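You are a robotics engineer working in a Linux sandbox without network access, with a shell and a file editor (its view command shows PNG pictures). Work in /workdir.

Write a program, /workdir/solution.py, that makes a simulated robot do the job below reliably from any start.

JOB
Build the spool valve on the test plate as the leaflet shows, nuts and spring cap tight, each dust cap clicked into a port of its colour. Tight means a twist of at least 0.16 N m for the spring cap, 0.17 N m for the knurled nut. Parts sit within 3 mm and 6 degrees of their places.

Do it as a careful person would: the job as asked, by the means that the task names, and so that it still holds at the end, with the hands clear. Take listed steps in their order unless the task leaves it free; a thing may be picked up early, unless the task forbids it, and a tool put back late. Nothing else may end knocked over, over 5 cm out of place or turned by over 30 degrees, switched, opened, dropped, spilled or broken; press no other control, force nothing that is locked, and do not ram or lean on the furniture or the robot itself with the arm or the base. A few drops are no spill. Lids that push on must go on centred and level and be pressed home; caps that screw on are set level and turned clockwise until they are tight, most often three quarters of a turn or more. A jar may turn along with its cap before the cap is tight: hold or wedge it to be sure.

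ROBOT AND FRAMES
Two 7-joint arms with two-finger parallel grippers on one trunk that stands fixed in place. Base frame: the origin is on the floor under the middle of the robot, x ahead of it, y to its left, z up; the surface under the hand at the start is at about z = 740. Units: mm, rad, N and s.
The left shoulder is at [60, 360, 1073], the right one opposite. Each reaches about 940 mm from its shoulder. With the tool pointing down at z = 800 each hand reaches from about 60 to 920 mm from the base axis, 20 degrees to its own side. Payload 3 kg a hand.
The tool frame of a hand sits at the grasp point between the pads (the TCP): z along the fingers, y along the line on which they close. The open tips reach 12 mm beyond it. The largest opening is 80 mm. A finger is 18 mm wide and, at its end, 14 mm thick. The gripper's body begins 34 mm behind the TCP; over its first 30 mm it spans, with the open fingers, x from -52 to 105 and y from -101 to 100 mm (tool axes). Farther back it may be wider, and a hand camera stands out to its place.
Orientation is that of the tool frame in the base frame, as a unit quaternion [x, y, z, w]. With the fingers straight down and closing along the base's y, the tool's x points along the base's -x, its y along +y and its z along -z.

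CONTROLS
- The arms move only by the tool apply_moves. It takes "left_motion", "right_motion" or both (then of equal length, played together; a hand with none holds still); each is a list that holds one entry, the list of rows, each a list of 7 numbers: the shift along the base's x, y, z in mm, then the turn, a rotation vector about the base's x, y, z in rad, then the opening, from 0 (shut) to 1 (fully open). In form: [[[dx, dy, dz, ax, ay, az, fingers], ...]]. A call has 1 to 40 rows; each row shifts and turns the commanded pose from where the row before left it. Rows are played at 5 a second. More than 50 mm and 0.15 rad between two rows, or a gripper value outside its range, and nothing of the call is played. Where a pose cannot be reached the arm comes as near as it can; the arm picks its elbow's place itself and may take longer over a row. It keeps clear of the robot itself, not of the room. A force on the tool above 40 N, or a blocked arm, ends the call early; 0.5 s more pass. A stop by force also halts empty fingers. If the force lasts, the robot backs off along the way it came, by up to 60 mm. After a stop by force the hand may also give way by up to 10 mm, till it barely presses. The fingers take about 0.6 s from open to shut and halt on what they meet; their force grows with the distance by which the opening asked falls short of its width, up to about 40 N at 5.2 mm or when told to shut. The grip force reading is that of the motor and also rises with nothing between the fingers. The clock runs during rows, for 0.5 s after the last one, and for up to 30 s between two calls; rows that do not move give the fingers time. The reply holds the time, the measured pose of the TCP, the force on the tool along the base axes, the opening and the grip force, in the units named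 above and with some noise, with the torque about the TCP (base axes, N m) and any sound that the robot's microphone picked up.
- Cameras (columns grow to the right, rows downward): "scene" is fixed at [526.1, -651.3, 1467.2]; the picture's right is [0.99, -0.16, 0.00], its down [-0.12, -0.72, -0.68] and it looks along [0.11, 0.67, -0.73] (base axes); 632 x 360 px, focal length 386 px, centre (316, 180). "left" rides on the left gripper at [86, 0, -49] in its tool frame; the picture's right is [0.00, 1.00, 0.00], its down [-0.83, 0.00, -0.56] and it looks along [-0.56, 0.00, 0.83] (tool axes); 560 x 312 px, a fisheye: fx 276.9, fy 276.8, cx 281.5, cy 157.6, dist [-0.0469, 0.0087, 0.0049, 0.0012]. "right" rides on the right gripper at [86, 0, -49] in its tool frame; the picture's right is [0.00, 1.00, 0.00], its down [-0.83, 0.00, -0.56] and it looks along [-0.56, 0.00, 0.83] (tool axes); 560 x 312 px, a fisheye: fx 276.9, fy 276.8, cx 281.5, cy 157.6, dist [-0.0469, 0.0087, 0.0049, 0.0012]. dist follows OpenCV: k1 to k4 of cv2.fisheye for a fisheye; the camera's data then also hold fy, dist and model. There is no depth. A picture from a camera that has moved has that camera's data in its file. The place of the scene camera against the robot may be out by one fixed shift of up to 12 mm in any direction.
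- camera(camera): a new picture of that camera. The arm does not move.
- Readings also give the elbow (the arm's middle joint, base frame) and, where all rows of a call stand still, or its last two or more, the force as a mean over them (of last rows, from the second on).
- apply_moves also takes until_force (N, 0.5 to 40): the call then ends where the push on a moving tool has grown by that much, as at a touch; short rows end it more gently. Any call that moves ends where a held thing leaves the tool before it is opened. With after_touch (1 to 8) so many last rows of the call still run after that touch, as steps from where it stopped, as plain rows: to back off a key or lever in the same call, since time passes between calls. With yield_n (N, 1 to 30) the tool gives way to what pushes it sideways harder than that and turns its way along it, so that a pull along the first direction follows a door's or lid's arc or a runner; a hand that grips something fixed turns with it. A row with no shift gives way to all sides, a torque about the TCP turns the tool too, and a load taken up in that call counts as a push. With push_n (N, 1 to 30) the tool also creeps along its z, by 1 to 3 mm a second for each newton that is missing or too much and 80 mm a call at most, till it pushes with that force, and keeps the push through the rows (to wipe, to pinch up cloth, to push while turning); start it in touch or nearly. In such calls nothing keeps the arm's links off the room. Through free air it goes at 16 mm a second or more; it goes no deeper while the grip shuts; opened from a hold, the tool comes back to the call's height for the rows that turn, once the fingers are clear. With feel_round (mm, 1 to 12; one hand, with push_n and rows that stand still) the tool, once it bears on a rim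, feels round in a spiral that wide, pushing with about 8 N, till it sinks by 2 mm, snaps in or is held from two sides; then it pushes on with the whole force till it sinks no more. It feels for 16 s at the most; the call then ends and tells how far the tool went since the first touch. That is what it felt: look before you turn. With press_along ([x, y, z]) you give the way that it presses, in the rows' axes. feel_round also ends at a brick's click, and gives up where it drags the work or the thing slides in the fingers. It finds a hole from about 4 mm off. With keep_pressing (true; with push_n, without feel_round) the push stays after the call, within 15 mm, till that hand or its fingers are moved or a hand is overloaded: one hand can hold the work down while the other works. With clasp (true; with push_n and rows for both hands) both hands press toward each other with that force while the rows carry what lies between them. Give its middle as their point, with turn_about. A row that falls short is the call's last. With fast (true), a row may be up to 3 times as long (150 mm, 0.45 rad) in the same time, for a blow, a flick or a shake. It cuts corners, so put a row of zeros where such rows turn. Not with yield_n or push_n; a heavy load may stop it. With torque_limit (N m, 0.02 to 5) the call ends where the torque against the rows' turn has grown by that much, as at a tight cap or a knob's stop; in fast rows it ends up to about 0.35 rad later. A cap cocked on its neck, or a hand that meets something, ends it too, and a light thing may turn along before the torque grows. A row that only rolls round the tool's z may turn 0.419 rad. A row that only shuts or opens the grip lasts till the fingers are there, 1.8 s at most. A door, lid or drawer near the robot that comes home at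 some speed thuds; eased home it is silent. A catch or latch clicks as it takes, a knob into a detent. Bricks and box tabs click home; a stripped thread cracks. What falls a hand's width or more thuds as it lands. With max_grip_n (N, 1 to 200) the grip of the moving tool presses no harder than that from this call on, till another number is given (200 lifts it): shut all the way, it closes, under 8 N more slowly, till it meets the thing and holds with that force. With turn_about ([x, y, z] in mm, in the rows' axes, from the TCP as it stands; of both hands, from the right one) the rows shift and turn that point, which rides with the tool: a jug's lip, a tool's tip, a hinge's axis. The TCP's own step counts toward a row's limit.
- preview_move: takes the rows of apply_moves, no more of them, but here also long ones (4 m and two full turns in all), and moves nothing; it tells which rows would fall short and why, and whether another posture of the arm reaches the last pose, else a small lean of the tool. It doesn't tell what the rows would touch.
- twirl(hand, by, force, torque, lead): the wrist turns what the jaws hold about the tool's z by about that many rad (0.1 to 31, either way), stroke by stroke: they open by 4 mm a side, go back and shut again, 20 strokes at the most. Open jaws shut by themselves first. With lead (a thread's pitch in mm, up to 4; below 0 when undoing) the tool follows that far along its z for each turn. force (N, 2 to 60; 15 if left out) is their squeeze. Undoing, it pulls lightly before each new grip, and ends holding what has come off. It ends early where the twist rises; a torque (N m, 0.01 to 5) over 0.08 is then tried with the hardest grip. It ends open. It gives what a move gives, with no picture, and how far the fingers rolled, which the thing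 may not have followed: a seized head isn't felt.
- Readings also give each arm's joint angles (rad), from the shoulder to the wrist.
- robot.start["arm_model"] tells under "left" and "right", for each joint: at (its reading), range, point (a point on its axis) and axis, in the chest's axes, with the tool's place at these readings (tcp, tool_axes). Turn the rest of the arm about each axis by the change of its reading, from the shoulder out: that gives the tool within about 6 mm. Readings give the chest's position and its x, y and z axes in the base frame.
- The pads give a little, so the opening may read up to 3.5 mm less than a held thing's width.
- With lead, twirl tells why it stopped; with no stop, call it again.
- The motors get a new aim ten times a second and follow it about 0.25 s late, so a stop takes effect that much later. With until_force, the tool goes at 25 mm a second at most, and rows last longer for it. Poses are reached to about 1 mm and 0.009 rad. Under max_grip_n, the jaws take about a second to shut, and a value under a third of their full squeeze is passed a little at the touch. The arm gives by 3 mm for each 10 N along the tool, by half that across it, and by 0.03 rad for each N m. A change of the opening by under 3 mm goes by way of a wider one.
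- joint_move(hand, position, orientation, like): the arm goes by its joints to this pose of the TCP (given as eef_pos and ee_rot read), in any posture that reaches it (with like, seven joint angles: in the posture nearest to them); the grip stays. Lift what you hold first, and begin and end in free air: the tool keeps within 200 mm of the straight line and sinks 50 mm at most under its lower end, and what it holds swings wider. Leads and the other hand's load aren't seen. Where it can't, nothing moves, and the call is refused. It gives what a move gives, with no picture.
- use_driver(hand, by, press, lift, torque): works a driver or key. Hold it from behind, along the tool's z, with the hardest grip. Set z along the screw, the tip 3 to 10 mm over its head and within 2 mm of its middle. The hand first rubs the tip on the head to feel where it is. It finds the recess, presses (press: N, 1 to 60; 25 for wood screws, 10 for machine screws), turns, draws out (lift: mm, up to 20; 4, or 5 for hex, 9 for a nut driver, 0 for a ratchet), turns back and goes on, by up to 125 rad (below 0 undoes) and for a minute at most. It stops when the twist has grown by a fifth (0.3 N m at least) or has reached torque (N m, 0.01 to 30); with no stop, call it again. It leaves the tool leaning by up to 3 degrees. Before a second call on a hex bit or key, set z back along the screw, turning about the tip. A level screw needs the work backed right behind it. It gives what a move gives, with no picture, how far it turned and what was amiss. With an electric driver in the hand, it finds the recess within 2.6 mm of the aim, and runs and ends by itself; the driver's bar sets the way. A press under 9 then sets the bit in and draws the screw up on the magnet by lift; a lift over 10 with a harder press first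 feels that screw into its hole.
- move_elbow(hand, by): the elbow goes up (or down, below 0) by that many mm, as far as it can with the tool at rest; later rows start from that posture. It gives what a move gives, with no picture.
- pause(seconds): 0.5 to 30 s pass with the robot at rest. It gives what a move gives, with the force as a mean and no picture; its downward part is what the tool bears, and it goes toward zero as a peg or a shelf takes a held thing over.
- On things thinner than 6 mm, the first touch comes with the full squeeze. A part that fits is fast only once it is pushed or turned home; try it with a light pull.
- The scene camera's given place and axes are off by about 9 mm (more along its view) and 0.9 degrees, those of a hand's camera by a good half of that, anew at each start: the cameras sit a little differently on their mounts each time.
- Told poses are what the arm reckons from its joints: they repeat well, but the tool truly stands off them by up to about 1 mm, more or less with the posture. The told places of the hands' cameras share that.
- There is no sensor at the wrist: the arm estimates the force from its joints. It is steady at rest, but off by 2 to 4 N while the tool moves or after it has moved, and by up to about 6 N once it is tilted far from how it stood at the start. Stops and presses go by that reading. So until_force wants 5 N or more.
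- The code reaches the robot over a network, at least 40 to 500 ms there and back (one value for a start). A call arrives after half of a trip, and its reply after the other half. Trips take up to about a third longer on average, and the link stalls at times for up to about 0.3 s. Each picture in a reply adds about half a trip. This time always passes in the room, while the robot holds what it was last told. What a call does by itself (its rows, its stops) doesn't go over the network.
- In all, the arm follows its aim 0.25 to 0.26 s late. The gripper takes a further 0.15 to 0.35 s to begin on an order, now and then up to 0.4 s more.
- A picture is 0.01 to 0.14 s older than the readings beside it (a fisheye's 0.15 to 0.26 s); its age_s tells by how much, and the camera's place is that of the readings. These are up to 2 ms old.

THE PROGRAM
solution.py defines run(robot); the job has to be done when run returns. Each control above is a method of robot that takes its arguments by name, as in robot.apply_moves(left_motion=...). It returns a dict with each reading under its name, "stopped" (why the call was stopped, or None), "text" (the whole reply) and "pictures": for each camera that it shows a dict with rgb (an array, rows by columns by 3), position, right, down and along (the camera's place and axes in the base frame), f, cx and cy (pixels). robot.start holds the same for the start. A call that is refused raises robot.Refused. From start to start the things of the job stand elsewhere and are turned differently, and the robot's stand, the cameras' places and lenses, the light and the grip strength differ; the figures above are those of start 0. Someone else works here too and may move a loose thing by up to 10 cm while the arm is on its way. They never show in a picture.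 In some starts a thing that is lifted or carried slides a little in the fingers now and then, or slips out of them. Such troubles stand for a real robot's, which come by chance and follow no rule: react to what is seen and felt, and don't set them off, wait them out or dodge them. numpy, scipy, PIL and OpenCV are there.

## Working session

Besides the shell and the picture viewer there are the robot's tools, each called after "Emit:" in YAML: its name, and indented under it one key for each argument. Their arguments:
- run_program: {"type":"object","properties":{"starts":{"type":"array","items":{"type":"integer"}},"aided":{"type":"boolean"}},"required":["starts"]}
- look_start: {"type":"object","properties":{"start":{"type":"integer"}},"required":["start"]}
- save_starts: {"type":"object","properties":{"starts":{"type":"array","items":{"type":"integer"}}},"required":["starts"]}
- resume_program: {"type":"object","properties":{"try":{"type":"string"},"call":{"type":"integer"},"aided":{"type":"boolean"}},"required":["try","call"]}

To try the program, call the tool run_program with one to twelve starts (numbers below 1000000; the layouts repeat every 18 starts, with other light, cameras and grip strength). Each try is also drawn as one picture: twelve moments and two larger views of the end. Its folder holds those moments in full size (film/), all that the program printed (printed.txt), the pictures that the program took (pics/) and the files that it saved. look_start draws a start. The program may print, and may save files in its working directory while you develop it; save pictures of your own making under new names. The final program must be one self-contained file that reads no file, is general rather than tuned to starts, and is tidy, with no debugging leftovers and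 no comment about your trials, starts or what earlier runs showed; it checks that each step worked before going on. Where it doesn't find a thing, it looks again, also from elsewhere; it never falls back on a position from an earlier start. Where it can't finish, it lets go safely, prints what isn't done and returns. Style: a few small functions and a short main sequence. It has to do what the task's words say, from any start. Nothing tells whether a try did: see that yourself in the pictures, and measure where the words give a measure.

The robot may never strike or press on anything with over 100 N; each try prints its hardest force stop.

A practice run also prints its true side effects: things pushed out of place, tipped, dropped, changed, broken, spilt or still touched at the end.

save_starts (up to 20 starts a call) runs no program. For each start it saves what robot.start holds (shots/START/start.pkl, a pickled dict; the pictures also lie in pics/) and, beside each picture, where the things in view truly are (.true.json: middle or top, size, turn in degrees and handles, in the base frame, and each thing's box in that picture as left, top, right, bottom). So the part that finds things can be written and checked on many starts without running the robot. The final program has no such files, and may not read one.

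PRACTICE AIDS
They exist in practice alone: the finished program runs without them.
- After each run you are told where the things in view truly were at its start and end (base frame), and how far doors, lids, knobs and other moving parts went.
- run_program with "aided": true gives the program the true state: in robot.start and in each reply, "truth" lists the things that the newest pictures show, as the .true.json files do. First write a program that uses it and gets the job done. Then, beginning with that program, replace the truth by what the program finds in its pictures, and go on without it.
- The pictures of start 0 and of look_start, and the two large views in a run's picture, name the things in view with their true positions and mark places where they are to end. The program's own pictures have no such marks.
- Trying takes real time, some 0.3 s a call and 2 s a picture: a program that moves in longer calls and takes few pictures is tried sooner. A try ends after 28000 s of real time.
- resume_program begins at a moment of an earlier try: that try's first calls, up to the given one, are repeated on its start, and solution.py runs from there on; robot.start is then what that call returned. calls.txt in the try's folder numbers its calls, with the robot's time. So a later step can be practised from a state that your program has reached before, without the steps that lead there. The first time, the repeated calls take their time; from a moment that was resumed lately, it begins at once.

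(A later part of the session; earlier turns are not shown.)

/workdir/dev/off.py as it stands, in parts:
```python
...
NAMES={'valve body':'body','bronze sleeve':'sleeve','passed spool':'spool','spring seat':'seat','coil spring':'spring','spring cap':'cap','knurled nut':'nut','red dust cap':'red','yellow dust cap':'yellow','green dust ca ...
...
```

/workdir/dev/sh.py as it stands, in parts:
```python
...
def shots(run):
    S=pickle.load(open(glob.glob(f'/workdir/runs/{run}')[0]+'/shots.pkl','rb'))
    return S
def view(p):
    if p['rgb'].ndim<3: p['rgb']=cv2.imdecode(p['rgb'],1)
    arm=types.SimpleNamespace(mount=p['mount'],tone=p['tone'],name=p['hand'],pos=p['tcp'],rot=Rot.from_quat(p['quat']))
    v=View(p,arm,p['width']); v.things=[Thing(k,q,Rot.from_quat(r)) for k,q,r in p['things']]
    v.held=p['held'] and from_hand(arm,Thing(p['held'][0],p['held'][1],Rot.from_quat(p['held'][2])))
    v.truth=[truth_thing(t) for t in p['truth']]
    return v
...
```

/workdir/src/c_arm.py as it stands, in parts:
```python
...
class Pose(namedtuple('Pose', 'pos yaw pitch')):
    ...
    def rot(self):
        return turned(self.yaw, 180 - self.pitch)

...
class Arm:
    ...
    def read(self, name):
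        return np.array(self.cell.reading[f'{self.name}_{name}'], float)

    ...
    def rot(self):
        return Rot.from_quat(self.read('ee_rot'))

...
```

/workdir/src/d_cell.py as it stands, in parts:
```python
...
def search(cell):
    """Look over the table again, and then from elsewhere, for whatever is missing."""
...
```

```bash
cd /workdir && cat src/e_plan.py src/f_handle.py src/g_job.py
```

```text
# ---------------------------------------------------------------- planning

# Where each part ends on the plate; the heights of its foot as it meets what takes it, and as it comes to rest.
Step = namedtuple('Step', 'kind place meets lands')
STEPS = [Step('body', (0, 0, 0), 20, 0), Step('nut', (0, -STUD_Y, 10), 20, 17), Step('nut', (0, STUD_Y, 10), 20, 17),
         Step('sleeve', (0, 0, 0), 78, 0), Step('spool', (0, 0, 0), 88, 0), Step('seat', (0, 0, 93.5), 100, 93.5),
         Step('spring', (0, 0, 105), 112, 105), Step('cap', (0, 0, 68.5), 131, 74)]
STEPS += [Step(colour, (PORT_X, y, -9), 0, -9) for colour, y in PORTS]
COLOURED, THREADED = ('red', 'yellow', 'green'), ('nut', 'cap')

Move = namedtuple('Move', 'cost arm part grasp goal release', defaults=(None, None))


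def placed(step, plate):
    return Thing(step.kind, plate.world(step.place), plate.rot)


def without(things, thing):
    return [t for t in things if t is not thing]


def opening_for(part):
    return round(part.width) + 9


def grasps(part):
    """Ways to hold the part, each as a cost and the poses that give that hold."""
    axis, main, grip = part.axes[:, 2], part.solids[0], KINDS[part.kind].grip
    if abs(axis[2]) > 0.9:
        yaws = [np.arange(0, 360, 7.5)] if main.round else part.yaw + np.c_[0:360:90]
        pitches = (0, 15, 25, 33, -15, -28) if part.upright else (0, -50, 35)
        points = {pitch: part.middle + UP * (grip - part.height / 2) for pitch in pitches}
    else:
        yaws = np.degrees(np.arctan2(axis[1], axis[0])) + np.c_[0:360:180]
        over = UP * max(0, 14.5 - part.width / 2)
        points = {0: part.world(main.mid) + over, -50: part.world(UP * min(grip, 55)) + over}
    for group, pitch, aside in itertools.product(yaws, points, (0, 3, -3) if part.width < 21 else (0,)):
        lift = 12 * np.cos(np.radians(pitch)) + 9 * abs(np.sin(np.radians(pitch))) - 12
        yield (abs(pitch) / 30 + abs(aside) / 4 + 2 * bool(pitch and part.kind not in COLOURED),
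               [Pose(points[pitch] + turned(yaw).apply([aside, 0, lift]), yaw, pitch) for yaw in group])


def release_pose(held, goal, yaw):
    """The pose at this yaw in which the held thing is where the goal is."""
    (x, _, z), (goal_x, _, goal_z) = held.axes[:, 2], turned(-yaw).apply(goal.axes[:, 2])
    pose = Pose(goal.pos, yaw, wrap(180 + np.degrees(np.arctan2(x, z) - np.arctan2(goal_x, goal_z))))
    return pose.shifted(-pose.rot.apply(held.pos))


def best_pose(arm, poses, opening, things, inside=()):
    """The pose that is easiest for the arm and has most room, as (cost, pose). The things inside may be close."""
    best = np.inf, None
    for effort, pose in sorted(((arm.effort(pose), pose) for pose in poses), key=lambda pair: pair[0]):
        if effort >= best[0]:
            break
        gaps = arm.gaps(pose, opening, [*inside, *things])
        if gaps.min() > 1.2:
            cost = effort + np.sum(np.maximum(0, 8 / gaps[1 + len(inside):] - 0.3))
            best = (cost, pose) if cost < best[0] else best
    return best


def holds(cell, part, things, level=False):
    """The moves, so far without a goal, by which an arm can take the part."""
    moves = []
    for (extra, poses), arm in itertools.product(grasps(part), cell.arms):
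        if not level or (part.upright and poses[0].pitch == 0):
            cost, grasp = best_pose(arm, poses, opening_for(part), without(things, part), [part])
            if grasp:
                moves.append(Move(cost + extra, arm, part, grasp))
    return sorted(moves, key=lambda move: move.cost)


def complete(moves, goal, things, yaws=None):
    """The best of these moves to bring the part to the goal, or None."""
    best = None
    for move in moves:
        if best and move.cost >= best.cost:
            break
        held = in_hand(move.grasp, move.part)
        if not goal.upright or not goal.solids[0].round:
            turns = goal.yaw + move.grasp.yaw - move.part.yaw + np.array([0, 180])
        else:
            turns = np.arange(0, 360, 15) if yaws is None else yaws
        poses = [release_pose(held, goal, yaw) for yaw in turns]
        cost, pose = best_pose(move.arm, [p.shifted(UP * 4) for p in poses if -52 < p.pitch < 46],
                               opening_for(move.part), without(things, move.part))
        if pose and not (best and best.cost <= move.cost + cost):
            best = move._replace(cost=move.cost + cost, goal=goal, release=pose.shifted(UP * -4))
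    return best


def plan_step(cell, step, parts, things):
    """The best move that brings one of these parts straight to the step's place, or None."""
    moves = [move for part in parts if part.kind == step.kind
             for move in holds(cell, part, things, level=step.kind in THREADED)]
    goal = placed(step, cell.plate)
    yaws = goal.yaw + np.sign(step.place[1]) * 90 + np.array([0, 10, 20]) if step.kind == 'nut' else None
    return complete(sorted(moves, key=lambda move: move.cost), goal, things, yaws)


def free_spots(things, near, room):
    """Places on the table with room all round, the nearer ones first."""
    spots = np.array([[x, y, TABLE] for x in range(400, 720, 30) for y in range(-390, 400, 30)])
    gaps = np.min([thing.distance(spots + UP * 10) for thing in things], axis=0)
    costs = np.linalg.norm(spots - near, axis=1) + 5 * np.maximum(0, room + 60 - gaps)
    return [spots[k] for k in np.argsort(costs) if gaps[k] > room]


def plan_aside(cell, moves, step):
    """A move to a free place: upright and ready for the step if that can be, else lying handy to be stood up."""
    part = moves[0].part
    things = without(cell.things, part)
    later = things + [placed(s, cell.plate) for s in STEPS[:STEPS.index(step)]]
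    spots = free_spots(things, cell.plate.world([-200, 0, 0]), 35 + part.extent * (1 if part.kind == 'body' else 0.3))
    for spot in spots[:25]:
        move = complete(moves, Thing(part.kind, spot, cell.plate.rot), things)
        if move and plan_step(cell, step, [move.goal], later):
            return move
    for spot, yaw in itertools.product(spots[:12], (135, -135, 180)):
        rot = turned(yaw, 90)
        goal = Thing(part.kind, spot + UP * part.width / 2 - rot.apply(UP * part.height / 2), rot)
        move = complete(moves, goal, things)
        if move and (plan_step(cell, step, [goal], later)
                     or complete(holds(cell, goal, things), Thing(part.kind, spot, turned(yaw)), things)):
            return move
    return None


def plan_room(cell, part, step):
    """A move that puts the part, or a neighbour that is in the way, where it is easier to take."""
    things = cell.things
    neighbours = sorted(without(cell.loose, part), key=lambda other: other.distance(part.middle))
    for other in [part] + neighbours[:4]:
        things = without(things, other)
        if holds(cell, part, things):
            moves = holds(cell, other, cell.things)
            its_step = step if other is part else [s for s in STEPS if s.kind == other.kind][-1]
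            move = moves and plan_aside(cell, moves, its_step)
            if move:
                return move
            break
    raise Trouble(f'there is no way to take the {part.kind}')


def shut_in(cell, steps):
    """The first part that could not go straight to its place when its turn comes, and its step."""
    parts, built = list(cell.loose), []
    for step in steps:
        move = plan_step(cell, step, parts, cell.fixed + built + parts)
        if move:
            parts.remove(move.part)
        elif any(part.kind == step.kind for part in parts):
            return next(part for part in parts if part.kind == step.kind), step
        built.append(placed(step, cell.plate))
    return None


# ---------------------------------------------------------------- taking and setting down

def refit(thing, views, others, shift):
    """Fit a resting thing anew; gives it and the score."""
    turn = 0 if thing.solids[0].round and abs(thing.axes[2, 2]) > 0.9 else 2
    return fit(thing, views, motions(shift, [0, 0, turn]), others)


def follow(grasp, before, after):
    """The grasp, moved along with the part."""
    turn = wrap(after.yaw - before.yaw)
    return Pose(after.middle + turned(turn).apply(grasp.pos - before.middle), grasp.yaw + turn, grasp.pitch)


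def pick(cell, move):
    """Look at the part from close by, take it and lift it."""
    arm, part, grasp = move.arm, move.part, move.grasp
    others = without(cell.things, part)
    cell.use(arm)
    arm.grip(opening_for(part))
    arm.travel(grasp.shifted(UP * 80))
    views = [arm.look()]
    expected = Thing(part.kind, part.pos + UP * (arm.plate.pos[2] - 25 - TABLE), part.rot)
    seen, edges = refit(expected, views, others, [2, 2, 0])
    colour = showing(seen, views[0], others)
    cell.compare('above', seen, 'edges', edges, 'colour', colour)  #dev
    if edges + colour < 0.65:
        cell.lose(part)
        raise Trouble(f'the {part.kind} is not where it was')
    grasp = follow(grasp, part, seen)
    arm.move(grasp.shifted(UP * 40))
    arm.settle(grasp.shifted(UP * 40))
    if arm.descend(40, 7, step=4):
        cell.lose(part)
        raise Trouble(f'the fingers met something at the {part.kind}')
    views.append(arm.look())
    close, edges = refit(seen, views, others, [0.7, 0.7, 0.5])
    cell.compare('close', close, 'edges', edges, 'colour', showing(close, views[1], others))  #dev
    arm.settle(follow(grasp, seen, close))
    arm.grip(0)
    cell.loose.remove(part)
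    arm.held = in_hand(arm, close)
    if abs(arm.read('grip_width') - part.width + 0.7) > 3:
        raise Trouble(f'the fingers did not shut on the {part.kind}')
    view = arm.look()
    cell.compare('shut', from_hand(arm, arm.held), 'held', arm.held.pos, arm.read('grip_width'), arm.read('finger_force'))  #dev
    arm.rise(30)
    view = arm.look()  #dev
    cell.compare('lifted', from_hand(arm, arm.held))  #dev


def check_hold(cell, arm, view):
    """See whether the part still sits in the fingers as it did."""
    before = from_hand(arm, arm.held)
    after, edges = fit(before, [view], motions([0, 0.5, 0], [0, 0, 0.3 * (before.kind == 'body')], arm.rot.as_matrix()))
    arm.held = in_hand(arm, after)
    cell.compare('hold', after, 'held', arm.held.pos, 'edges', edges, 'colour', showing(after, view, []), arm.read('grip_width'), arm.read('finger_force'))  #dev


def hover(arm, goal, yaw, height):
    """Bring the held part exactly over the goal."""
    for _ in range(4):
        now = from_hand(arm, arm.held)
        miss = goal.pos + UP * height - now.pos
        turn = 0 if goal.solids[0].round else wrap(2 * (goal.yaw - now.yaw)) / 2
        if np.linalg.norm(miss * [1, 1, 0.3]) < 0.4 and abs(turn) < 0.2:
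            break
        pose = release_pose(arm.held, goal, arm.pose.yaw + turn if turn else yaw)
        arm.move(pose.shifted(UP * height), step=20)
    trace('hover', from_hand(arm, arm.held).pos - goal.pos, 'tilt', np.degrees(from_hand(arm, arm.held).axes[:2, 2]), _)  #dev


def foot_over(arm, goal):
    return from_hand(arm, arm.held).pos[2] - goal.pos[2]


def let_go(arm):
    arm.grip(opening_for(arm.held))
    arm.cell.call('pause', seconds=0.5)
    arm.held = None


def put_aside(cell, move):
    """Carry the held part to a free place on the table and set it down."""
    arm, goal = move.arm, move.goal
    arm.travel(move.release.shifted(UP * 70))
    check_hold(cell, arm, arm.look())
    hover(arm, goal, move.release.yaw, 8)
    arm.descend(14, 6, step=1.2)
    part = from_hand(arm, arm.held)
    let_go(arm)
    cell.loose.append(Thing(part.kind, [*part.pos[:2], goal.pos[2]], goal.rot))
    arm.rise(60)


def aim_at(cell, arm, step, view):
    """Where the step's place is as this picture shows it."""
    on_plate = step.kind == 'body' or any(step.place[:2])
    mark = arm.plate if on_plate else placed(STEPS[0], arm.plate)
    others = [t for t in cell.things if t.kind != mark.kind] + [from_hand(arm, arm.held)]
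    seen, edges = fit(mark, [view], motions([0.8, 0.8, 0], [0, 0, 0.3 * on_plate]), others)
    trace('mark', mark.kind, seen.pos - mark.pos, seen.yaw - mark.yaw, edges)  #dev
    return placed(step, seen)


def insert(cell, move, step):
    """Carry the held part to its place on the plate and lower it till it rests there."""
    arm, clear, rest = move.arm, step.meets - step.place[2] + 6, step.lands - step.place[2]
    arm.travel(move.release.shifted(UP * max(clear + 10, cell.plate.pos[2] + 110 - move.release.pos[2])))
    view = arm.look()
    check_hold(cell, arm, view)
    goal = aim_at(cell, arm, step, view)
    hover(arm, goal, move.release.yaw, clear)
    for force in (8, 15, 15):
        arm.descend(foot_over(arm, goal) - rest + 4, force)
        trace('foot', foot_over(arm, goal) - rest)  #dev
        if foot_over(arm, goal) < rest + SHORT.get(step.kind, 2):
            return goal
        if force > 8:
            arm.play([[0] * 7] * 3, push_n=8, feel_round=3, press_along=[0, 0, -1])
    raise Trouble(f'the {step.kind} does not go in')


SHORT = {'sleeve': 8, 'spool': 5}


# ---------------------------------------------------------------- making fast

def screw_nut(arm, goal, step):
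    """Run the nut down its stud in short strokes, as the body leaves no room for more, till it is tight."""
    middle = Pose(goal.pos + UP * KINDS['nut'].grip, arm.plate.yaw + np.sign(step.place[1]) * 90, 0)
    first, last = np.clip([23, -23], -172 - arm.roll(middle), 172 - arm.roll(middle))
    start, half, loose = middle._replace(yaw=middle.yaw + first), np.radians(first - last) / 2, 33 / 80
    stroke = [[0] * 7] + [[0] * 5 + [-half, 0]] * 2 + [[0] * 6 + [loose]] + [[0] * 5 + [half, loose]] * 2
    turn = np.radians(wrap(arm.pose.yaw - middle.yaw - last))
    arm.play([[0] * 5 + [-turn / 6, 0]] * 6)
    let_go(arm)
    if QUICK: return  #dev
    for _ in range(int(55 / (12 * half)) + 1):
        arm.grip(33, force=20)
        arm.settle(start)
        arm.play(stroke * 5)
        arm.play([[0] * 5 + [-0.03, loose]] * 3)
        arm.grip(0)
        stopped = arm.play([[0] * 5 + [-0.03, 0]] * int(half / 0.015 - 3), torque_limit=0.33)
        if stopped:
            arm.grip(33)
            return
    arm.grip(33)
    raise Trouble('the nut does not get tight')


def screw_cap(arm):
    for _ in range(4):
        text = arm.cell.call('twirl', hand=arm.name, by=12, force=15, lead=1.5, torque=0.3)['text']
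        arm.opening, arm.held = float(arm.read('grip_width')), None
        if 'torque asked' in text:
            return
    raise Trouble('the spring cap does not get tight')


def press_home(arm):
    arm.descend(6, 20, step=1)
    let_go(arm)


def check_place(cell, arm, step):
    goal = placed(step, arm.plate)
    arm.rise(70)
    view = arm.look()
    seen, edges = fit(goal, [view], motions([0, 0, 2]), cell.things)
    cell.compare('placed', seen, 'dz', seen.pos[2] - goal.pos[2], 'edges', edges, 'colour', showing(seen, view, cell.things))  #dev
    cell.fixed.append(placed(step, cell.plate))


# ---------------------------------------------------------------- the job

def set_aside(cell, part, step):
    move = plan_room(cell, part, step)
    trace('ASIDE', describe(move))  #dev
    pick(cell, move)
    put_aside(cell, move)


def empty_hand(cell, arm, step):
    """Set down what the hand still holds; what it has lost is missing."""
    part = from_hand(arm, arm.held)
    if abs(arm.read('grip_width') - part.width + 0.7) > 3:
        cell.missing.append(part.kind)
        let_go(arm)
        return
    move = plan_aside(cell, [Move(0, arm, part, arm.pose)], step)
    if not move:
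        raise Trouble(f'there is no room for the {part.kind}')
    put_aside(cell, move)


def assemble(cell, step):
    for arm in cell.arms:
        if arm.held:
            empty_hand(cell, arm, step)
    search(cell)
    for _ in range(10):
        awkward = shut_in(cell, STEPS[STEPS.index(step):]) if cell.changed else None
        if not awkward:
            break
        set_aside(cell, *awkward)
    cell.changed = False
    move = plan_step(cell, step, cell.loose, cell.things)
    if not move:
        cell.changed = True
        raise Trouble(f'no {step.kind} can be brought to its place')
    trace('STEP', describe(move))  #dev
    pick(cell, move)
    goal = insert(cell, move, step)
    if step.kind == 'nut':
        screw_nut(move.arm, goal, step)
    elif step.kind == 'cap':
        screw_cap(move.arm)
    elif step.kind in COLOURED:
        press_home(move.arm)
    else:
        let_go(move.arm)
    check_place(cell, move.arm, step)


def run(robot):
    cell = Cell(robot)
    cell.changed = True
    survey(cell)
    for step in STEPS:
        for attempt in range(3):
            try:
                assemble(cell, step)
                break
            except Trouble as trouble:
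                cell.changed = True
                trace('TROUBLE', trouble)  #dev
                for arm in cell.arms: arm.look()  #dev
        else:
            print(step.kind, 'not done')
            return
    cell.use(None)
```

```bash
cd /workdir && cat dev/build.py dev/devhead.py dev/sh.py dev/z.py dev/ins.py dev/o3.py dev/p3.py dev/off.py; ls runs runs/* | head -100
```

```text
import sys,glob
src=''.join(open(f).read() for f in sorted(glob.glob('/workdir/src/*.py')))
if 'final' in sys.argv: src=''.join(l for l in src.splitlines(True) if not l.rstrip().endswith('#dev'))
else: src+='\n'+''.join(open(f).read() for f in sys.argv[1:] if f!='quick')+open('/workdir/dev/devhead.py').read()+('QUICK=True\n' if 'quick' in sys.argv else '')
open('/workdir/solution.py','w').write(src); compile(src,'solution.py','exec'); print(src.count('\n'),'lines')
import pickle, time
np.set_printoptions(precision=2, suppress=True, linewidth=200)
LOG = open('log.txt', 'w', buffering=1)
NAMES={'valve body':'body','bronze sleeve':'sleeve','passed spool':'spool','spring seat':'seat','coil spring':'spring','spring cap':'cap','knurled nut':'nut','red dust cap':'red','yellow dust cap':'yellow','green dust cap':'green','plug holder':'holder','leaflet':'leaflet'}
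T0 = time.time(); QUICK = False
STATE = dict(t=0, n=0, truth=[], shots=[])
def fmt(a): return f'{float(a):.2f}' if isinstance(a, (float, np.floating)) else str(a)
def trace(*a): print(f"{STATE['t']:.0f}s/{time.time()-T0:.0f}/{time.process_time():.0f} #{STATE['n']}", *map(fmt, a), file=LOG)
def _logcall(cell, control, arguments):
    r = cell.reading; STATE['t'] = r['t']; STATE['n'] += 1
    extra = [l for l in r['text'].split('\n') if l and not l.startswith(('t:', 'left_', 'right_', 'chest', 'stops so far', 'left joints', 'right joints'))]
    opts = {k: v for k, v in arguments.items() if 'motion' not in k and k not in ('seconds', 'max_grip_n')}
    if extra or (opts and opts != {'until_force': 7}):
        h = arguments.get('hand') or ('left' if 'left_motion' in arguments else 'right')
        trace('  >', control if control != 'apply_moves' else '', opts, h[0], np.array(r[h + '_eef_pos']), 'F', r[h + '_ft_force'], 'T', r[h + '_torque'][2], 'w', r[h + '_grip_width'], [e.split('; the commanded')[0].replace('the force on the tool changed by as much as was asked','FORCE')[:260] for e in extra])
def _record(cell, arm, r):
    STATE['n'] += 1; p = dict(r['pictures'][arm.name]); truth = r.get('truth') or []
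    p.update(hand=arm.name, tcp=arm.pos, quat=arm.read('ee_rot'), width=float(arm.read('grip_width')), mount=arm.mount.copy(), tone=arm.tone, truth=truth, t=STATE['t'],
             things=[(t.kind, t.pos, t.rot.as_quat()) for t in cell.things], held=arm.held and (arm.held.kind, arm.held.pos, arm.held.rot.as_quat()), plate=arm.plate and (arm.plate.pos, arm.plate.yaw))
    p['rgb'] = cv2.imencode('.png', p['rgb'])[1]; STATE['shots'].append(p)
    for t in truth: STATE['truth'] = [q for q in STATE['truth'] if q['name'] != t['name'] or (NAMES[t['name']] in ('nut', 'yellow') and np.linalg.norm(np.subtract(q['centre'], t['centre'])) > 3)] + [t]
def _compare(cell, tag, thing, *more):
    T = [t for t in STATE['truth'] if NAMES[t['name']] == thing.kind]; note = ''
    if T and thing.kind != 'leaflet':
        t = min(T[::-1], key=lambda t: np.linalg.norm(t['centre'] - thing.middle)); note = f"err {thing.middle - t['centre']} tilt {t['tilt']} yaw {t['yaw']}"
    trace(f"[{len(STATE['shots']) - 1}]", tag, thing.kind, thing.pos, f'yaw {thing.yaw:.1f} tilt {np.degrees(np.arccos(min(1, thing.axes[2, 2]))):.1f}', note, *more)
Cell.logcall, Cell.record, Cell.compare = _logcall, _record, _compare
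_preview = Arm.reaches
def _reaches(self, *g):
    STATE['n'] += 1; ok = _preview(self, *g)
    if not ok: trace('  preview refused', self.name, [(p.pos.round(), round(p.yaw), round(p.pitch)) for p in g])
    return ok
Arm.reaches = _reaches
def describe(m): return f"{m.part.kind} {m.part.pos} up {m.part.upright} {m.arm.name} y{wrap(m.grasp.yaw):.0f} p{m.grasp.pitch:.0f} > y{wrap(m.release.yaw):.0f} p{m.release.pitch:.0f} at {m.goal.pos} cost {m.cost:.1f}"
_run = run
def run(robot):
    try: _run(robot)
    except Exception:
        import traceback; traceback.print_exc(file=LOG); print('CRASH')
    finally: trace('end'); pickle.dump(STATE['shots'], open('shots.pkl', 'wb'))
def detail(*a): pass
import sys,glob,pickle
exec(open('/workdir/dev/off.py').read())
for f in ('c_arm',): exec(open(f'/workdir/src/{f}.py').read())
def shots(run):
    S=pickle.load(open(glob.glob(f'/workdir/runs/{run}')[0]+'/shots.pkl','rb'))
    return S
def view(p):
    if p['rgb'].ndim<3: p['rgb']=cv2.imdecode(p['rgb'],1)
    arm=types.SimpleNamespace(mount=p['mount'],tone=p['tone'],name=p['hand'],pos=p['tcp'],rot=Rot.from_quat(p['quat']))
    v=View(p,arm,p['width']); v.things=[Thing(k,q,Rot.from_quat(r)) for k,q,r in p['things']]
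    v.held=p['held'] and from_hand(arm,Thing(p['held'][0],p['held'][1],Rot.from_quat(p['held'][2])))
    v.truth=[truth_thing(t) for t in p['truth']]
    return v
if __name__=='__main__':
    ims=[];L=[];run=None
    for a in sys.argv[1:]:
        if '_' in a: run=a; S=shots(a)
        elif a[0]!='-':
            v=view(S[int(a)]); ims.append(draw(v,(([v.held] if v.held else [])+v.things*('-t' in sys.argv)) if '-d' in sys.argv else [])); L.append(run+' '+a)
    mont(ims,'/workdir/dev/sh.png',3,L)
exec(open('/workdir/dev/sh.py').read().split("if __name__")[0])
ims=[];L=[]
for a in sys.argv[1:]:
    if '_' in a: run=a; S=shots(a); continue
    v=view(S[int(a)]); t=v.held or min(v.things,key=lambda t:np.linalg.norm((t.middle-S[int(a)]['tcp'])[:2]))
    c=v.project(t.middle).round().astype(int); K=3; x0,y0=np.clip(c[0]-65,0,430),np.clip(c[1]-95,0,122)
    im=cv2.resize(v.picture['rgb'][y0:y0+190,x0:x0+130],None,fx=K,fy=K,interpolation=cv2.INTER_CUBIC)
    for p in (v.project(t.outline(v.eye)[0])-[x0,y0]+.5)*K-.5: cv2.circle(im,tuple(p.round().astype(int)),1,(255,0,255),-1)
    ims.append(im[::-1,::-1]); L.append(a)
mont(ims,'/workdir/dev/sh.png',4,L)
import sys,re,glob
for d in sorted(glob.glob(f'/workdir/runs/{sys.argv[1]}')):
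    print('==',d[-11:]); out=''
    for l in open(d+'/log.txt'):
        l=l.split(' ',2)[2].strip() if l.count(' ')>2 else l
        if l.startswith('STEP'): w=l.split(); out+='\n'*bool(out)+w[1][:5]+' '+re.search(r'(left|right).*?p-?\d+ > y-?\d+',l).group(0).replace('left','L').replace('right','R')+':'
        elif l.startswith('mark'): out+=' m'+re.sub(r'\s+',' ',re.search(r'\[.*\]',l).group(0))[:-4]+']'
        elif l.startswith('foot'): out+=' f'+l.split()[1]
        elif 'feel_round' in l: out+=' FEEL'+('+' if 'stopped' in l else '-')
        elif 'snap' in l or 'click' in l: out+=' snap'
        elif 'twirl' in l: out+=' tw'+('!' if 'torque asked' in l else '')
        elif ' placed ' in l: out+=' | '+re.search(r'dz.*',l).group(0).replace('edges','e').replace('colour','c')
        elif 'TROUBLE' in l: out+=' TROUBLE'
    print(out)
exec(open('/workdir/dev/off.py').read())
ORDER=['leaflet','holder','body','sleeve','red','green','yellow','yellow','cap','spool','nut','nut','seat','spring']
def job(s):
    global trace
    V,T=load(s); TT=[truth_thing(t) for t in T]; known=[Thing('plate',PL[s])]; out=f'{s}: '; t0=time.time()
    for k in ORDER:
        O=[]; trace=lambda *a: O.append(a)
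        t=find(k,V,known,AREA if k!='leaflet' else AREA+[[350,0],[150,0]])
        if t is None: out+=k+' NONE!!!; '; continue
        tr=min([q for q in TT if q.kind==k],key=lambda q:np.linalg.norm(q.pos-t.pos)); err=np.linalg.norm((tr.middle-t.middle)[:2])
        O.sort(key=lambda o:-o[5]-o[6]); alt=[o for o in O if o[2]!=O[0][2] or min(np.linalg.norm((o[3]-q.pos)[:2]) for q in TT if q.kind==k)>20]
        if err>4 or O[0][2]>45 or k in('leaflet','spring') or (alt and alt[0][5]+alt[0][6]>O[0][5]+O[0][6]-.1):
            out+=f"{k[:4]}{O[0][2] or ''} {O[0][5]:.2f}+{O[0][6]:.2f}"+(f"/({alt[0][2]}){alt[0][5]:.2f}+{alt[0][6]:.2f}" if alt else '')+f" {err:.0f}{'!!!' if err>5 else ''}; "
        known.append(t)
    return out+f'{time.time()-t0:.0f}s'
from multiprocessing import Pool
cv2.setNumThreads(1)
with Pool(2) as P:
    for o in P.imap(job,range(18)): print(o)
exec(open('/workdir/dev/p2.py').read().split("if __name__")[0])
def job(s):
    global TH
    cell=setup(s); out=f'{s}: '; t0=time.time()
    for i in range(12):
        x=shut_in(cell,STEPS)
        if not x: break
        TH=cell.things
        try: m=plan_room(cell,*x)
        except Trouble as e: out+=str(e)+'!!!'; break
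        out+=f'\n   ({x[0].kind}) {m.part.kind} {m.part.pos[:2]} {d(m)} to {m.goal.pos} up {m.goal.upright}'
        cell.loose.remove(m.part); cell.loose.append(m.goal)
    out+='\n   '
    for step in STEPS:
        TH=cell.things; m=plan_step(cell,step,cell.loose,TH)
        if not m: out+='FAIL'; break
        if m.grasp.pitch and step.kind not in COLOURED or abs(m.grasp.pitch)>30: out+=f'{step.kind} {d(m)}; '
        cell.loose.remove(m.part); cell.fixed.append(m.goal)
    return out+f' {time.time()-t0:.0f}s'
from multiprocessing import Pool
with Pool(2) as P:
    for o in P.imap(job,[int(a) for a in sys.argv[1:] if a!='-v'] or range(18)): print(o)
import sys,time; sys.path.insert(0,'/workdir/dev')
exec(open('/workdir/src/a_shapes.py').read()); exec(open('/workdir/src/b_vision.py').read())
def trace(*a): pass
def detail(*a): trace(*a)
from data import *; from mont import mont
import types,os
np.set_printoptions(precision=2, suppress=True, linewidth=170)
NAMES={'valve body':'body','bronze sleeve':'sleeve','passed spool':'spool','spring seat':'seat','coil spring':'spring','spring cap':'cap','knurled nut':'nut','red dust cap':'red','yellow dust cap':'yellow','green dust cap':'green','plug holder':'holder','leaflet':'leaflet'}
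PL={s:np.array([round(x[6]/50)*50+.5,round((x[7]+30)/50)*50-30,765.]) for (s,h),x in pickle.load(open('/workdir/dev/cal18.pkl','rb')).items()}
def mkview(p,arm):
    arm.pos=np.array(p['tcp']); arm.rot=Rot.from_quat(p['quat']); return View(p,arm,p['width'])
def table_tone(views):
    G=np.stack(np.meshgrid(np.arange(380,800,10.),np.arange(-450,420,10.),[740.]),-1).reshape(1,-1,3)
    return np.median(np.vstack([sample(v.tones,v.project(G))[v.within(v.project(G))] for v in views]),0)
def load(s,cal=True):
    S,T=survey(s); arms={h:types.SimpleNamespace(mount=np.zeros(6),name=h) for h in ('left','right')}
    V=[mkview(p,arms[p['hand']]) for p in S]
    for a in arms.values(): a.tone=table_tone([v for v in V if v.arm is a])
    if cal:
        C=pickle.load(open('/workdir/dev/offcal.pkl','rb'))
        for v in V: v.mount(C[s,v.arm.name])
    return V,T
def truth_thing(t):
    k=NAMES[t['name']]; c=np.array(t['centre'])
    if k=='leaflet': return Thing(k,c+turned(t['yaw']+90).apply([-96.5,0,-132]),turned(t['yaw']+90,36))
    return Thing(k,c-UP*t['size'][2]/2,turned(t['yaw']+90))
def draw(v,things):
    im=v.picture['rgb'].copy()
    for t in things:
        for p in v.project(t.outline(v.eye)[0]):
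            if v.within(p): im[int(round(p[1])),int(round(p[0]))]=(255,0,255)
    return im[::-1,::-1]
runs:
002_start8
003_start0
004_start0
005_start0
006_start0
007_start0
008_start0
009_start0
010_start0
011_start0
012_start0
013_start0
013_start1
013_start2
013_start3
013_start4
013_start5
014_start10
014_start11
014_start12
014_start13
014_start14
014_start15
014_start16
014_start17
014_start6
014_start7
014_start8
014_start9
015_start11
015_start13
015_start15
015_start8
016_start0
016_start1
016_start13
016_start15
016_start8
016_start9
017_start1
017_start10
017_start11
017_start12
017_start14
017_start15
017_start2
017_start3
017_start4
017_start5
017_start6
017_start7

runs/002_start8:
pics

runs/003_start0:
calls.txt
film
film.png
pics
printed.txt
solution.py

runs/004_start0:
calls.txt
film
film.png
pics
printed.txt
shots.pkl
solution.py

runs/005_start0:
calls.txt
film
film.png
pics
printed.txt
shots.pkl
solution.py

runs/006_start0:
cal.pkl
calls.txt
film
film.png
pics
printed.txt
shots.pkl
solution.py

runs/007_start0:
cal.pkl
calls.txt
film
film.png
pics
printed.txt
shots.pkl
```

View /workdir/start0/pics/000_scene.png

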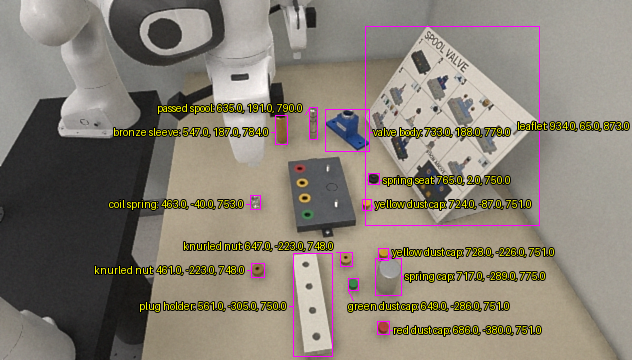

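```bash
cd /workdir && grep -h -A12 "STEP nut" runs/017_start2/log.txt | cut -c1-330 | head -60; echo; grep -h "feel_round" runs/01[67]*/log.txt | cut -c1-520 | head -20
```

```text
172s/967/82 #91 STEP nut [400.19 -94.87 740.  ] up True left y-98 p0 > y-80 p0 at [650.41 -88.35 775.16] cost 1.8
178s/975/82 #95 [26] above nut [399.69 -94.52 740.2 ] yaw 7.2 tilt 0.0 err [-1.31  0.48  0.2 ] tilt 0 yaw 42.0 edges 0.62 colour 0.81
189s/988/82 #103 [27] close nut [399.86 -94.54 740.28] yaw 7.2 tilt 0.0 err [-1.14  0.46  0.28] tilt 0 yaw 42.0 edges 0.62 colour 0.44
197s/1001/82 #110 [28] shut nut [399.86 -94.54 740.28] yaw 7.2 tilt 0.0 err [-0.14 -0.54  0.28] tilt 0 yaw 42.0 held [ 0.6  -0.35 17.63] 23.7 41.5
202s/1011/82 #114 [29] lifted nut [399.36 -94.58 770.28] yaw 7.0 tilt 0.4 err [-0.59  0.39  0.28] tilt 0 yaw 41.0
207s/1021/82 #117 [30] hold nut [649.7  -86.6  856.67] yaw 24.4 tilt 0.4 err [-0.33  0.45  0.67] tilt 0 yaw 59.0 held [ 0.6  -0.69 17.63] edges 0.68 colour 0.46 23.7 40.5
207s/1021/82 #117 mark plate [0.13 0.25 0.  ] -0.03 0.59
212s/1030/82 #120 hover [-0.18 -0.01 16.87] tilt [0.15 0.02] 3
214s/1034/82 #121   >  {'until_force': 8} l [651.1 -88.5 800.6] F [-3.7, 0.2, 0.7] T 0.04 w 23.70 ['stopped in row 7 (left hand): FORCE']
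214s/1034/82 #121 foot 0.77
225s/1052/82 #128 [31] placed nut [650.08 -87.85 782.52] yaw 0.0 tilt 0.0 err [-0.92  0.15  0.52] tilt 0 yaw 26.0 dz 7.32 edges 0.72 colour 0.56
225s/1052/82 #128 STEP nut [ 413.59 -300.15  740.  ] up True right y52 p0 > y110 p0 at [650.38  27.65 775.16] cost 1.7
236s/1065/83 #133 [32] above nut [ 413.57 -300.27  740.13] yaw 15.2 tilt 0.0 err [-0.43 -0.27  0.13] tilt 0 yaw 71.0 edges 0.54 colour 0.83
247s/1079/83 #141 [33] close nut [ 413.58 -300.25  740.19] yaw 15.2 tilt 0.0 err [-0.42 -0.25  0.19] tilt 0 yaw 71.0 edges 0.55 colour 0.48
255s/1090/83 #148 [34] shut nut [ 413.58 -300.25  740.19] yaw 15.2 tilt 0.0 err [-0.42 -0.25  0.19] tilt 0 yaw 70.0 held [ 0.34  0.21 17.91] 23.7 41.0
260s/1100/83 #152 [35] lifted nut [ 413.68 -300.05  769.99] yaw 15.2 tilt 0.0 err [-0.32 -0.05 -0.01] tilt 0 yaw 70.0
266s/1113/83 #155 [36] hold nut [651.46  27.24 857.49] yaw 72.5 tilt 0.5 err [ 1.39 -0.76  2.49] tilt 1 yaw 126.0 held [ 0.34 -0.74 17.91] edges 0.23 colour 0.68 23.5 40.8
266s/1113/83 #155 mark plate [ 0.15 -0.47  0.  ] -0.15 0.63
269s/1118/83 #157 hover [-0.11  0.05 15.45] tilt [-0.13 -0.25] 2
271s/1121/83 #158   >  {'until_force': 8} r [650.9  27.6 803.6] F [2.3, 3.4, 0.5] T -0.16 w 23.50 ['stopped in row 5 (right hand): FORCE']
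271s/1121/83 #158 foot 3.56
273s/1124/83 #159   >  {'until_force': 15} r [650.9  27.6 803.6] F [-1.2, -0.9, 12.6] T -0.09 w 23.50 []
273s/1124/83 #159 foot 3.56
278s/1131/83 #160   >  {'push_n': 8, 'feel_round': 3, 'press_along': [0, 0, -1]} r [651.   27.6 803.6] F [-0.7, -0.7, 2.5] T 0.10 w 23.50 ['the right tool went since the first touch: [0.0, 0.0, 0.0]', 'stopped in row 3 (right hand): it sank and bears again, or is held from two sides']
--
311s/1195/90 #183 STEP nut [400.21   0.26 740.  ] up True right y90 p0 > y110 p0 at [650.38  27.65 775.16] cost 1.7
322s/1206/90 #187 [42] above nut [399.98   0.46 740.13] yaw 0.0 tilt 0.0 err [-0.02 -0.54  0.13] tilt 0 yaw 105.0 edges 0.50 colour 0.73
332s/1217/90 #195 [43] close nut [399.94   0.45 740.11] yaw 0.0 tilt 0.0 err [-0.06 -0.55  0.11] tilt 0 yaw 105.0 edges 0.53 colour 0.38
341s/1228/90 #202 [44] shut nut [399.94   0.45 740.11] yaw 0.0 tilt 0.0 err [-0.06 -0.55  0.11] tilt 0 yaw 105.0 held [-0.47  0.09 17.29] 23.7 41.4
345s/1237/90 #206 [45] lifted nut [399.94   0.45 770.01] yaw 0.0 tilt 0.0 err [-0.06 -0.55  0.01] tilt 0 yaw 105.0
350s/1246/90 #209 [46] hold nut [649.76  27.72 857.61] yaw 20.4 tilt 0.1 err [-0.23 -1.26 -0.39] tilt 0 yaw 125.0 held [-0.47  0.51 17.29] edges 0.64 colour 0.52 23.7 41.7
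350s/1246/90 #209 mark plate [ 0.25 -0.59  0.  ] -0.15 0.63
356s/1257/90 #213 hover [ 0.06  0.17 15.79] tilt [ 0.55 -0.22] 3
359s/1260/90 #214   >  {'until_force': 8} r [651.6  26.3 799.8] F [0.1, -0.1, -0.9] T -0.02 w 23.70 ['stopped in row 7 (right hand): FORCE']
359s/1260/90 #214 foot 0.39
368s/1275/90 #221 [47] placed nut [650.75  27.14 782.18] yaw -0.0 tilt 0.0 err [-0.25 -0.86  0.18] tilt 0 yaw 82.0 dz 7.06 edges 0.64 colour 0.67
368s/1275/90 #221 STEP sleeve [771.34  34.14 740.  ] up True left y-60 p0 > y-75 p0 at [650.39 -30.35 765.16] cost 3.6
380s/1286/90 #226 [48] above sleeve [769.46  35.08 740.2 ] yaw -75.3 tilt 0.0 err [-0.54  0.08 -0.05] tilt 0 yaw 6.0 edges 0.55 colour 0.74

805s #378   >  {'push_n': 8, 'feel_round': 3, 'press_along': [0, 0, -1]} l [652.  -28.3 867.1] F [0.3, 0.1, -1.0] T 0.15 w 21.50 ['the left tool went since the first touch: [1.6, -2.1, -50.0]', 'stopped in row 3 (left hand): it sank and bears again, or is held from two sides; the commanded pose is now the measured one']
732s #351   >  {'push_n': 8, 'feel_round': 3, 'press_along': [0, 0, -1]} l [699.2 173.8 911.3] F [1.0, 0.6, -1.0] T 0.17 w 27.50 ['the left tool went since the first touch: [1.6, -2.2, -6.2]', 'stopped in row 3 (left hand): it sank and bears again, or is held from two sides; the commanded pose is now the measured one']
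797s #382   >  {'push_n': 8, 'feel_round': 3, 'press_along': [0, 0, -1]} l [697.4 177.9 951.4] F [-1.6, 2.7, 4.6] T 0.10 w 21.80 ['the left tool went since the first touch: [1.3, -1.1, 0.2]']
816s #384   >  {'push_n': 8, 'feel_round': 3, 'press_along': [0, 0, -1]} l [694.5 179.1 950.8] F [2.2, 3.3, 5.0] T 0.03 w 21.80 ['the left tool went since the first touch: [-1.9, 0.6, -0.3]']
1086s #416   >  {'push_n': 8, 'feel_round': 3, 'press_along': [0, 0, -1]} l [648.3  30.6 951.6] F [1.0, 0.1, 4.4] T -0.02 w 21.60 ['the left tool went since the first touch: [-0.6, 2.2, -0.3]']
1105s #418   >  {'push_n': 8, 'feel_round': 3, 'press_along': [0, 0, -1]} l [647.7  29.4 951.6] F [3.5, -0.4, 4.6] T 0.05 w 21.60 ['the left tool went since the first touch: [-0.6, -0.8, 0.2]']
471s/1504/93 #319   >  {'push_n': 8, 'feel_round': 3, 'press_along': [0, 0, -1]} l [699.   21.9 876.2] F [-0.3, -2.5, 6.5] T 0.09 w 27.80 ['the left tool went since the first touch: [-2.6, 3.3, -0.3]']
490s/1558/93 #321   >  {'push_n': 8, 'feel_round': 3, 'press_along': [0, 0, -1]} l [698.9  21.4 875.7] F [-1.8, -1.8, 7.3] T 0.03 w 27.80 ['the left tool went since the first touch: [-0.8, -0.1, -0.1]']
278s/1131/83 #160   >  {'push_n': 8, 'feel_round': 3, 'press_along': [0, 0, -1]} r [651.   27.6 803.6] F [-0.7, -0.7, 2.5] T 0.10 w 23.50 ['the right tool went since the first touch: [0.0, 0.0, 0.0]', 'stopped in row 3 (right hand): it sank and bears again, or is held from two sides']
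284s/1142/83 #162   >  {'push_n': 8, 'feel_round': 3, 'press_along': [0, 0, -1]} r [651.   27.6 803.5] F [-0.4, 0.6, 0.1] T 0.12 w 23.50 ['the right tool went since the first touch: [0.0, -0.1, 0.0]', 'stopped in row 3 (right hand): it sank and bears again, or is held from two sides']
```

```bash
cd /workdir && cat > dev/sl0.py <<'EOF'
exec(open('/workdir/dev/sh.py').read().split("if __name__")[0])
import re
P=[]
for d in sorted(glob.glob('/workdir/runs/01[567]*')):
    if not os.path.exists(d+'/shots.pkl'): continue
    S=shots(d.split('/')[-1]); ref=None
    for l in open(d+'/log.txt'):
        m=re.search(r'\[(\d+)\] (shut|hold) (\w+)',l)
        if not m: continue
        i=int(m.group(1))
        if m.group(2)=='shut': ref=i
        elif ref is not None:
            P.append((d.split('/')[-1],ref,i,m.group(3),S[ref],S[i]))
pickle.dump(P,open('/workdir/dev/pairs.pkl','wb')); print(len(P))
def tz(p,kind):
    v=view(dict(p)); T=[t for t in p['truth'] if NAMES[t['name']]==kind]
    if not T: return None
    t=min(T,key=lambda t:np.linalg.norm(t['centre']-v.held.middle)); return v.arm.rot.inv().apply(t['centre']-v.arm.pos),t['tilt']
for run,a,b,kind,pa,pb in P:
    A,B=tz(pa,kind),tz(pb,kind)
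    if A and B and (np.abs(B[0]-A[0]).max()>1.5 or B[1]>2): print(run,a,b,kind,B[0]-A[0],B[1], 'pitch',np.degrees(np.arccos(-Rot.from_quat(pb['quat']).as_matrix()[2,2])).round())
EOF
OMP_NUM_THREADS=1 python3 dev/sl0.py
```

```text
98
017_start10 67 69 seat [-0.76 -0.1   3.  ] 0 pitch 0.0
017_start10 67 72 seat [-0.09 -0.27  2.81] 1 pitch 0.0
017_start15 22 24 cap [1.95 0.38 5.37] 1 pitch 15.0
017_start2 34 36 nut [-0.74  0.29  2.3 ] 1 pitch 0.0
017_start2 34 41 nut [-0.47 -0.92  6.5 ] 5 pitch 0.0
```

```bash
cd /workdir && OMP_NUM_THREADS=1 python3 dev/z.py 017_start2 34 36 017_start10 67 69 017_start15 22 24 017_start6 81 83
```

```text
(no output)
```

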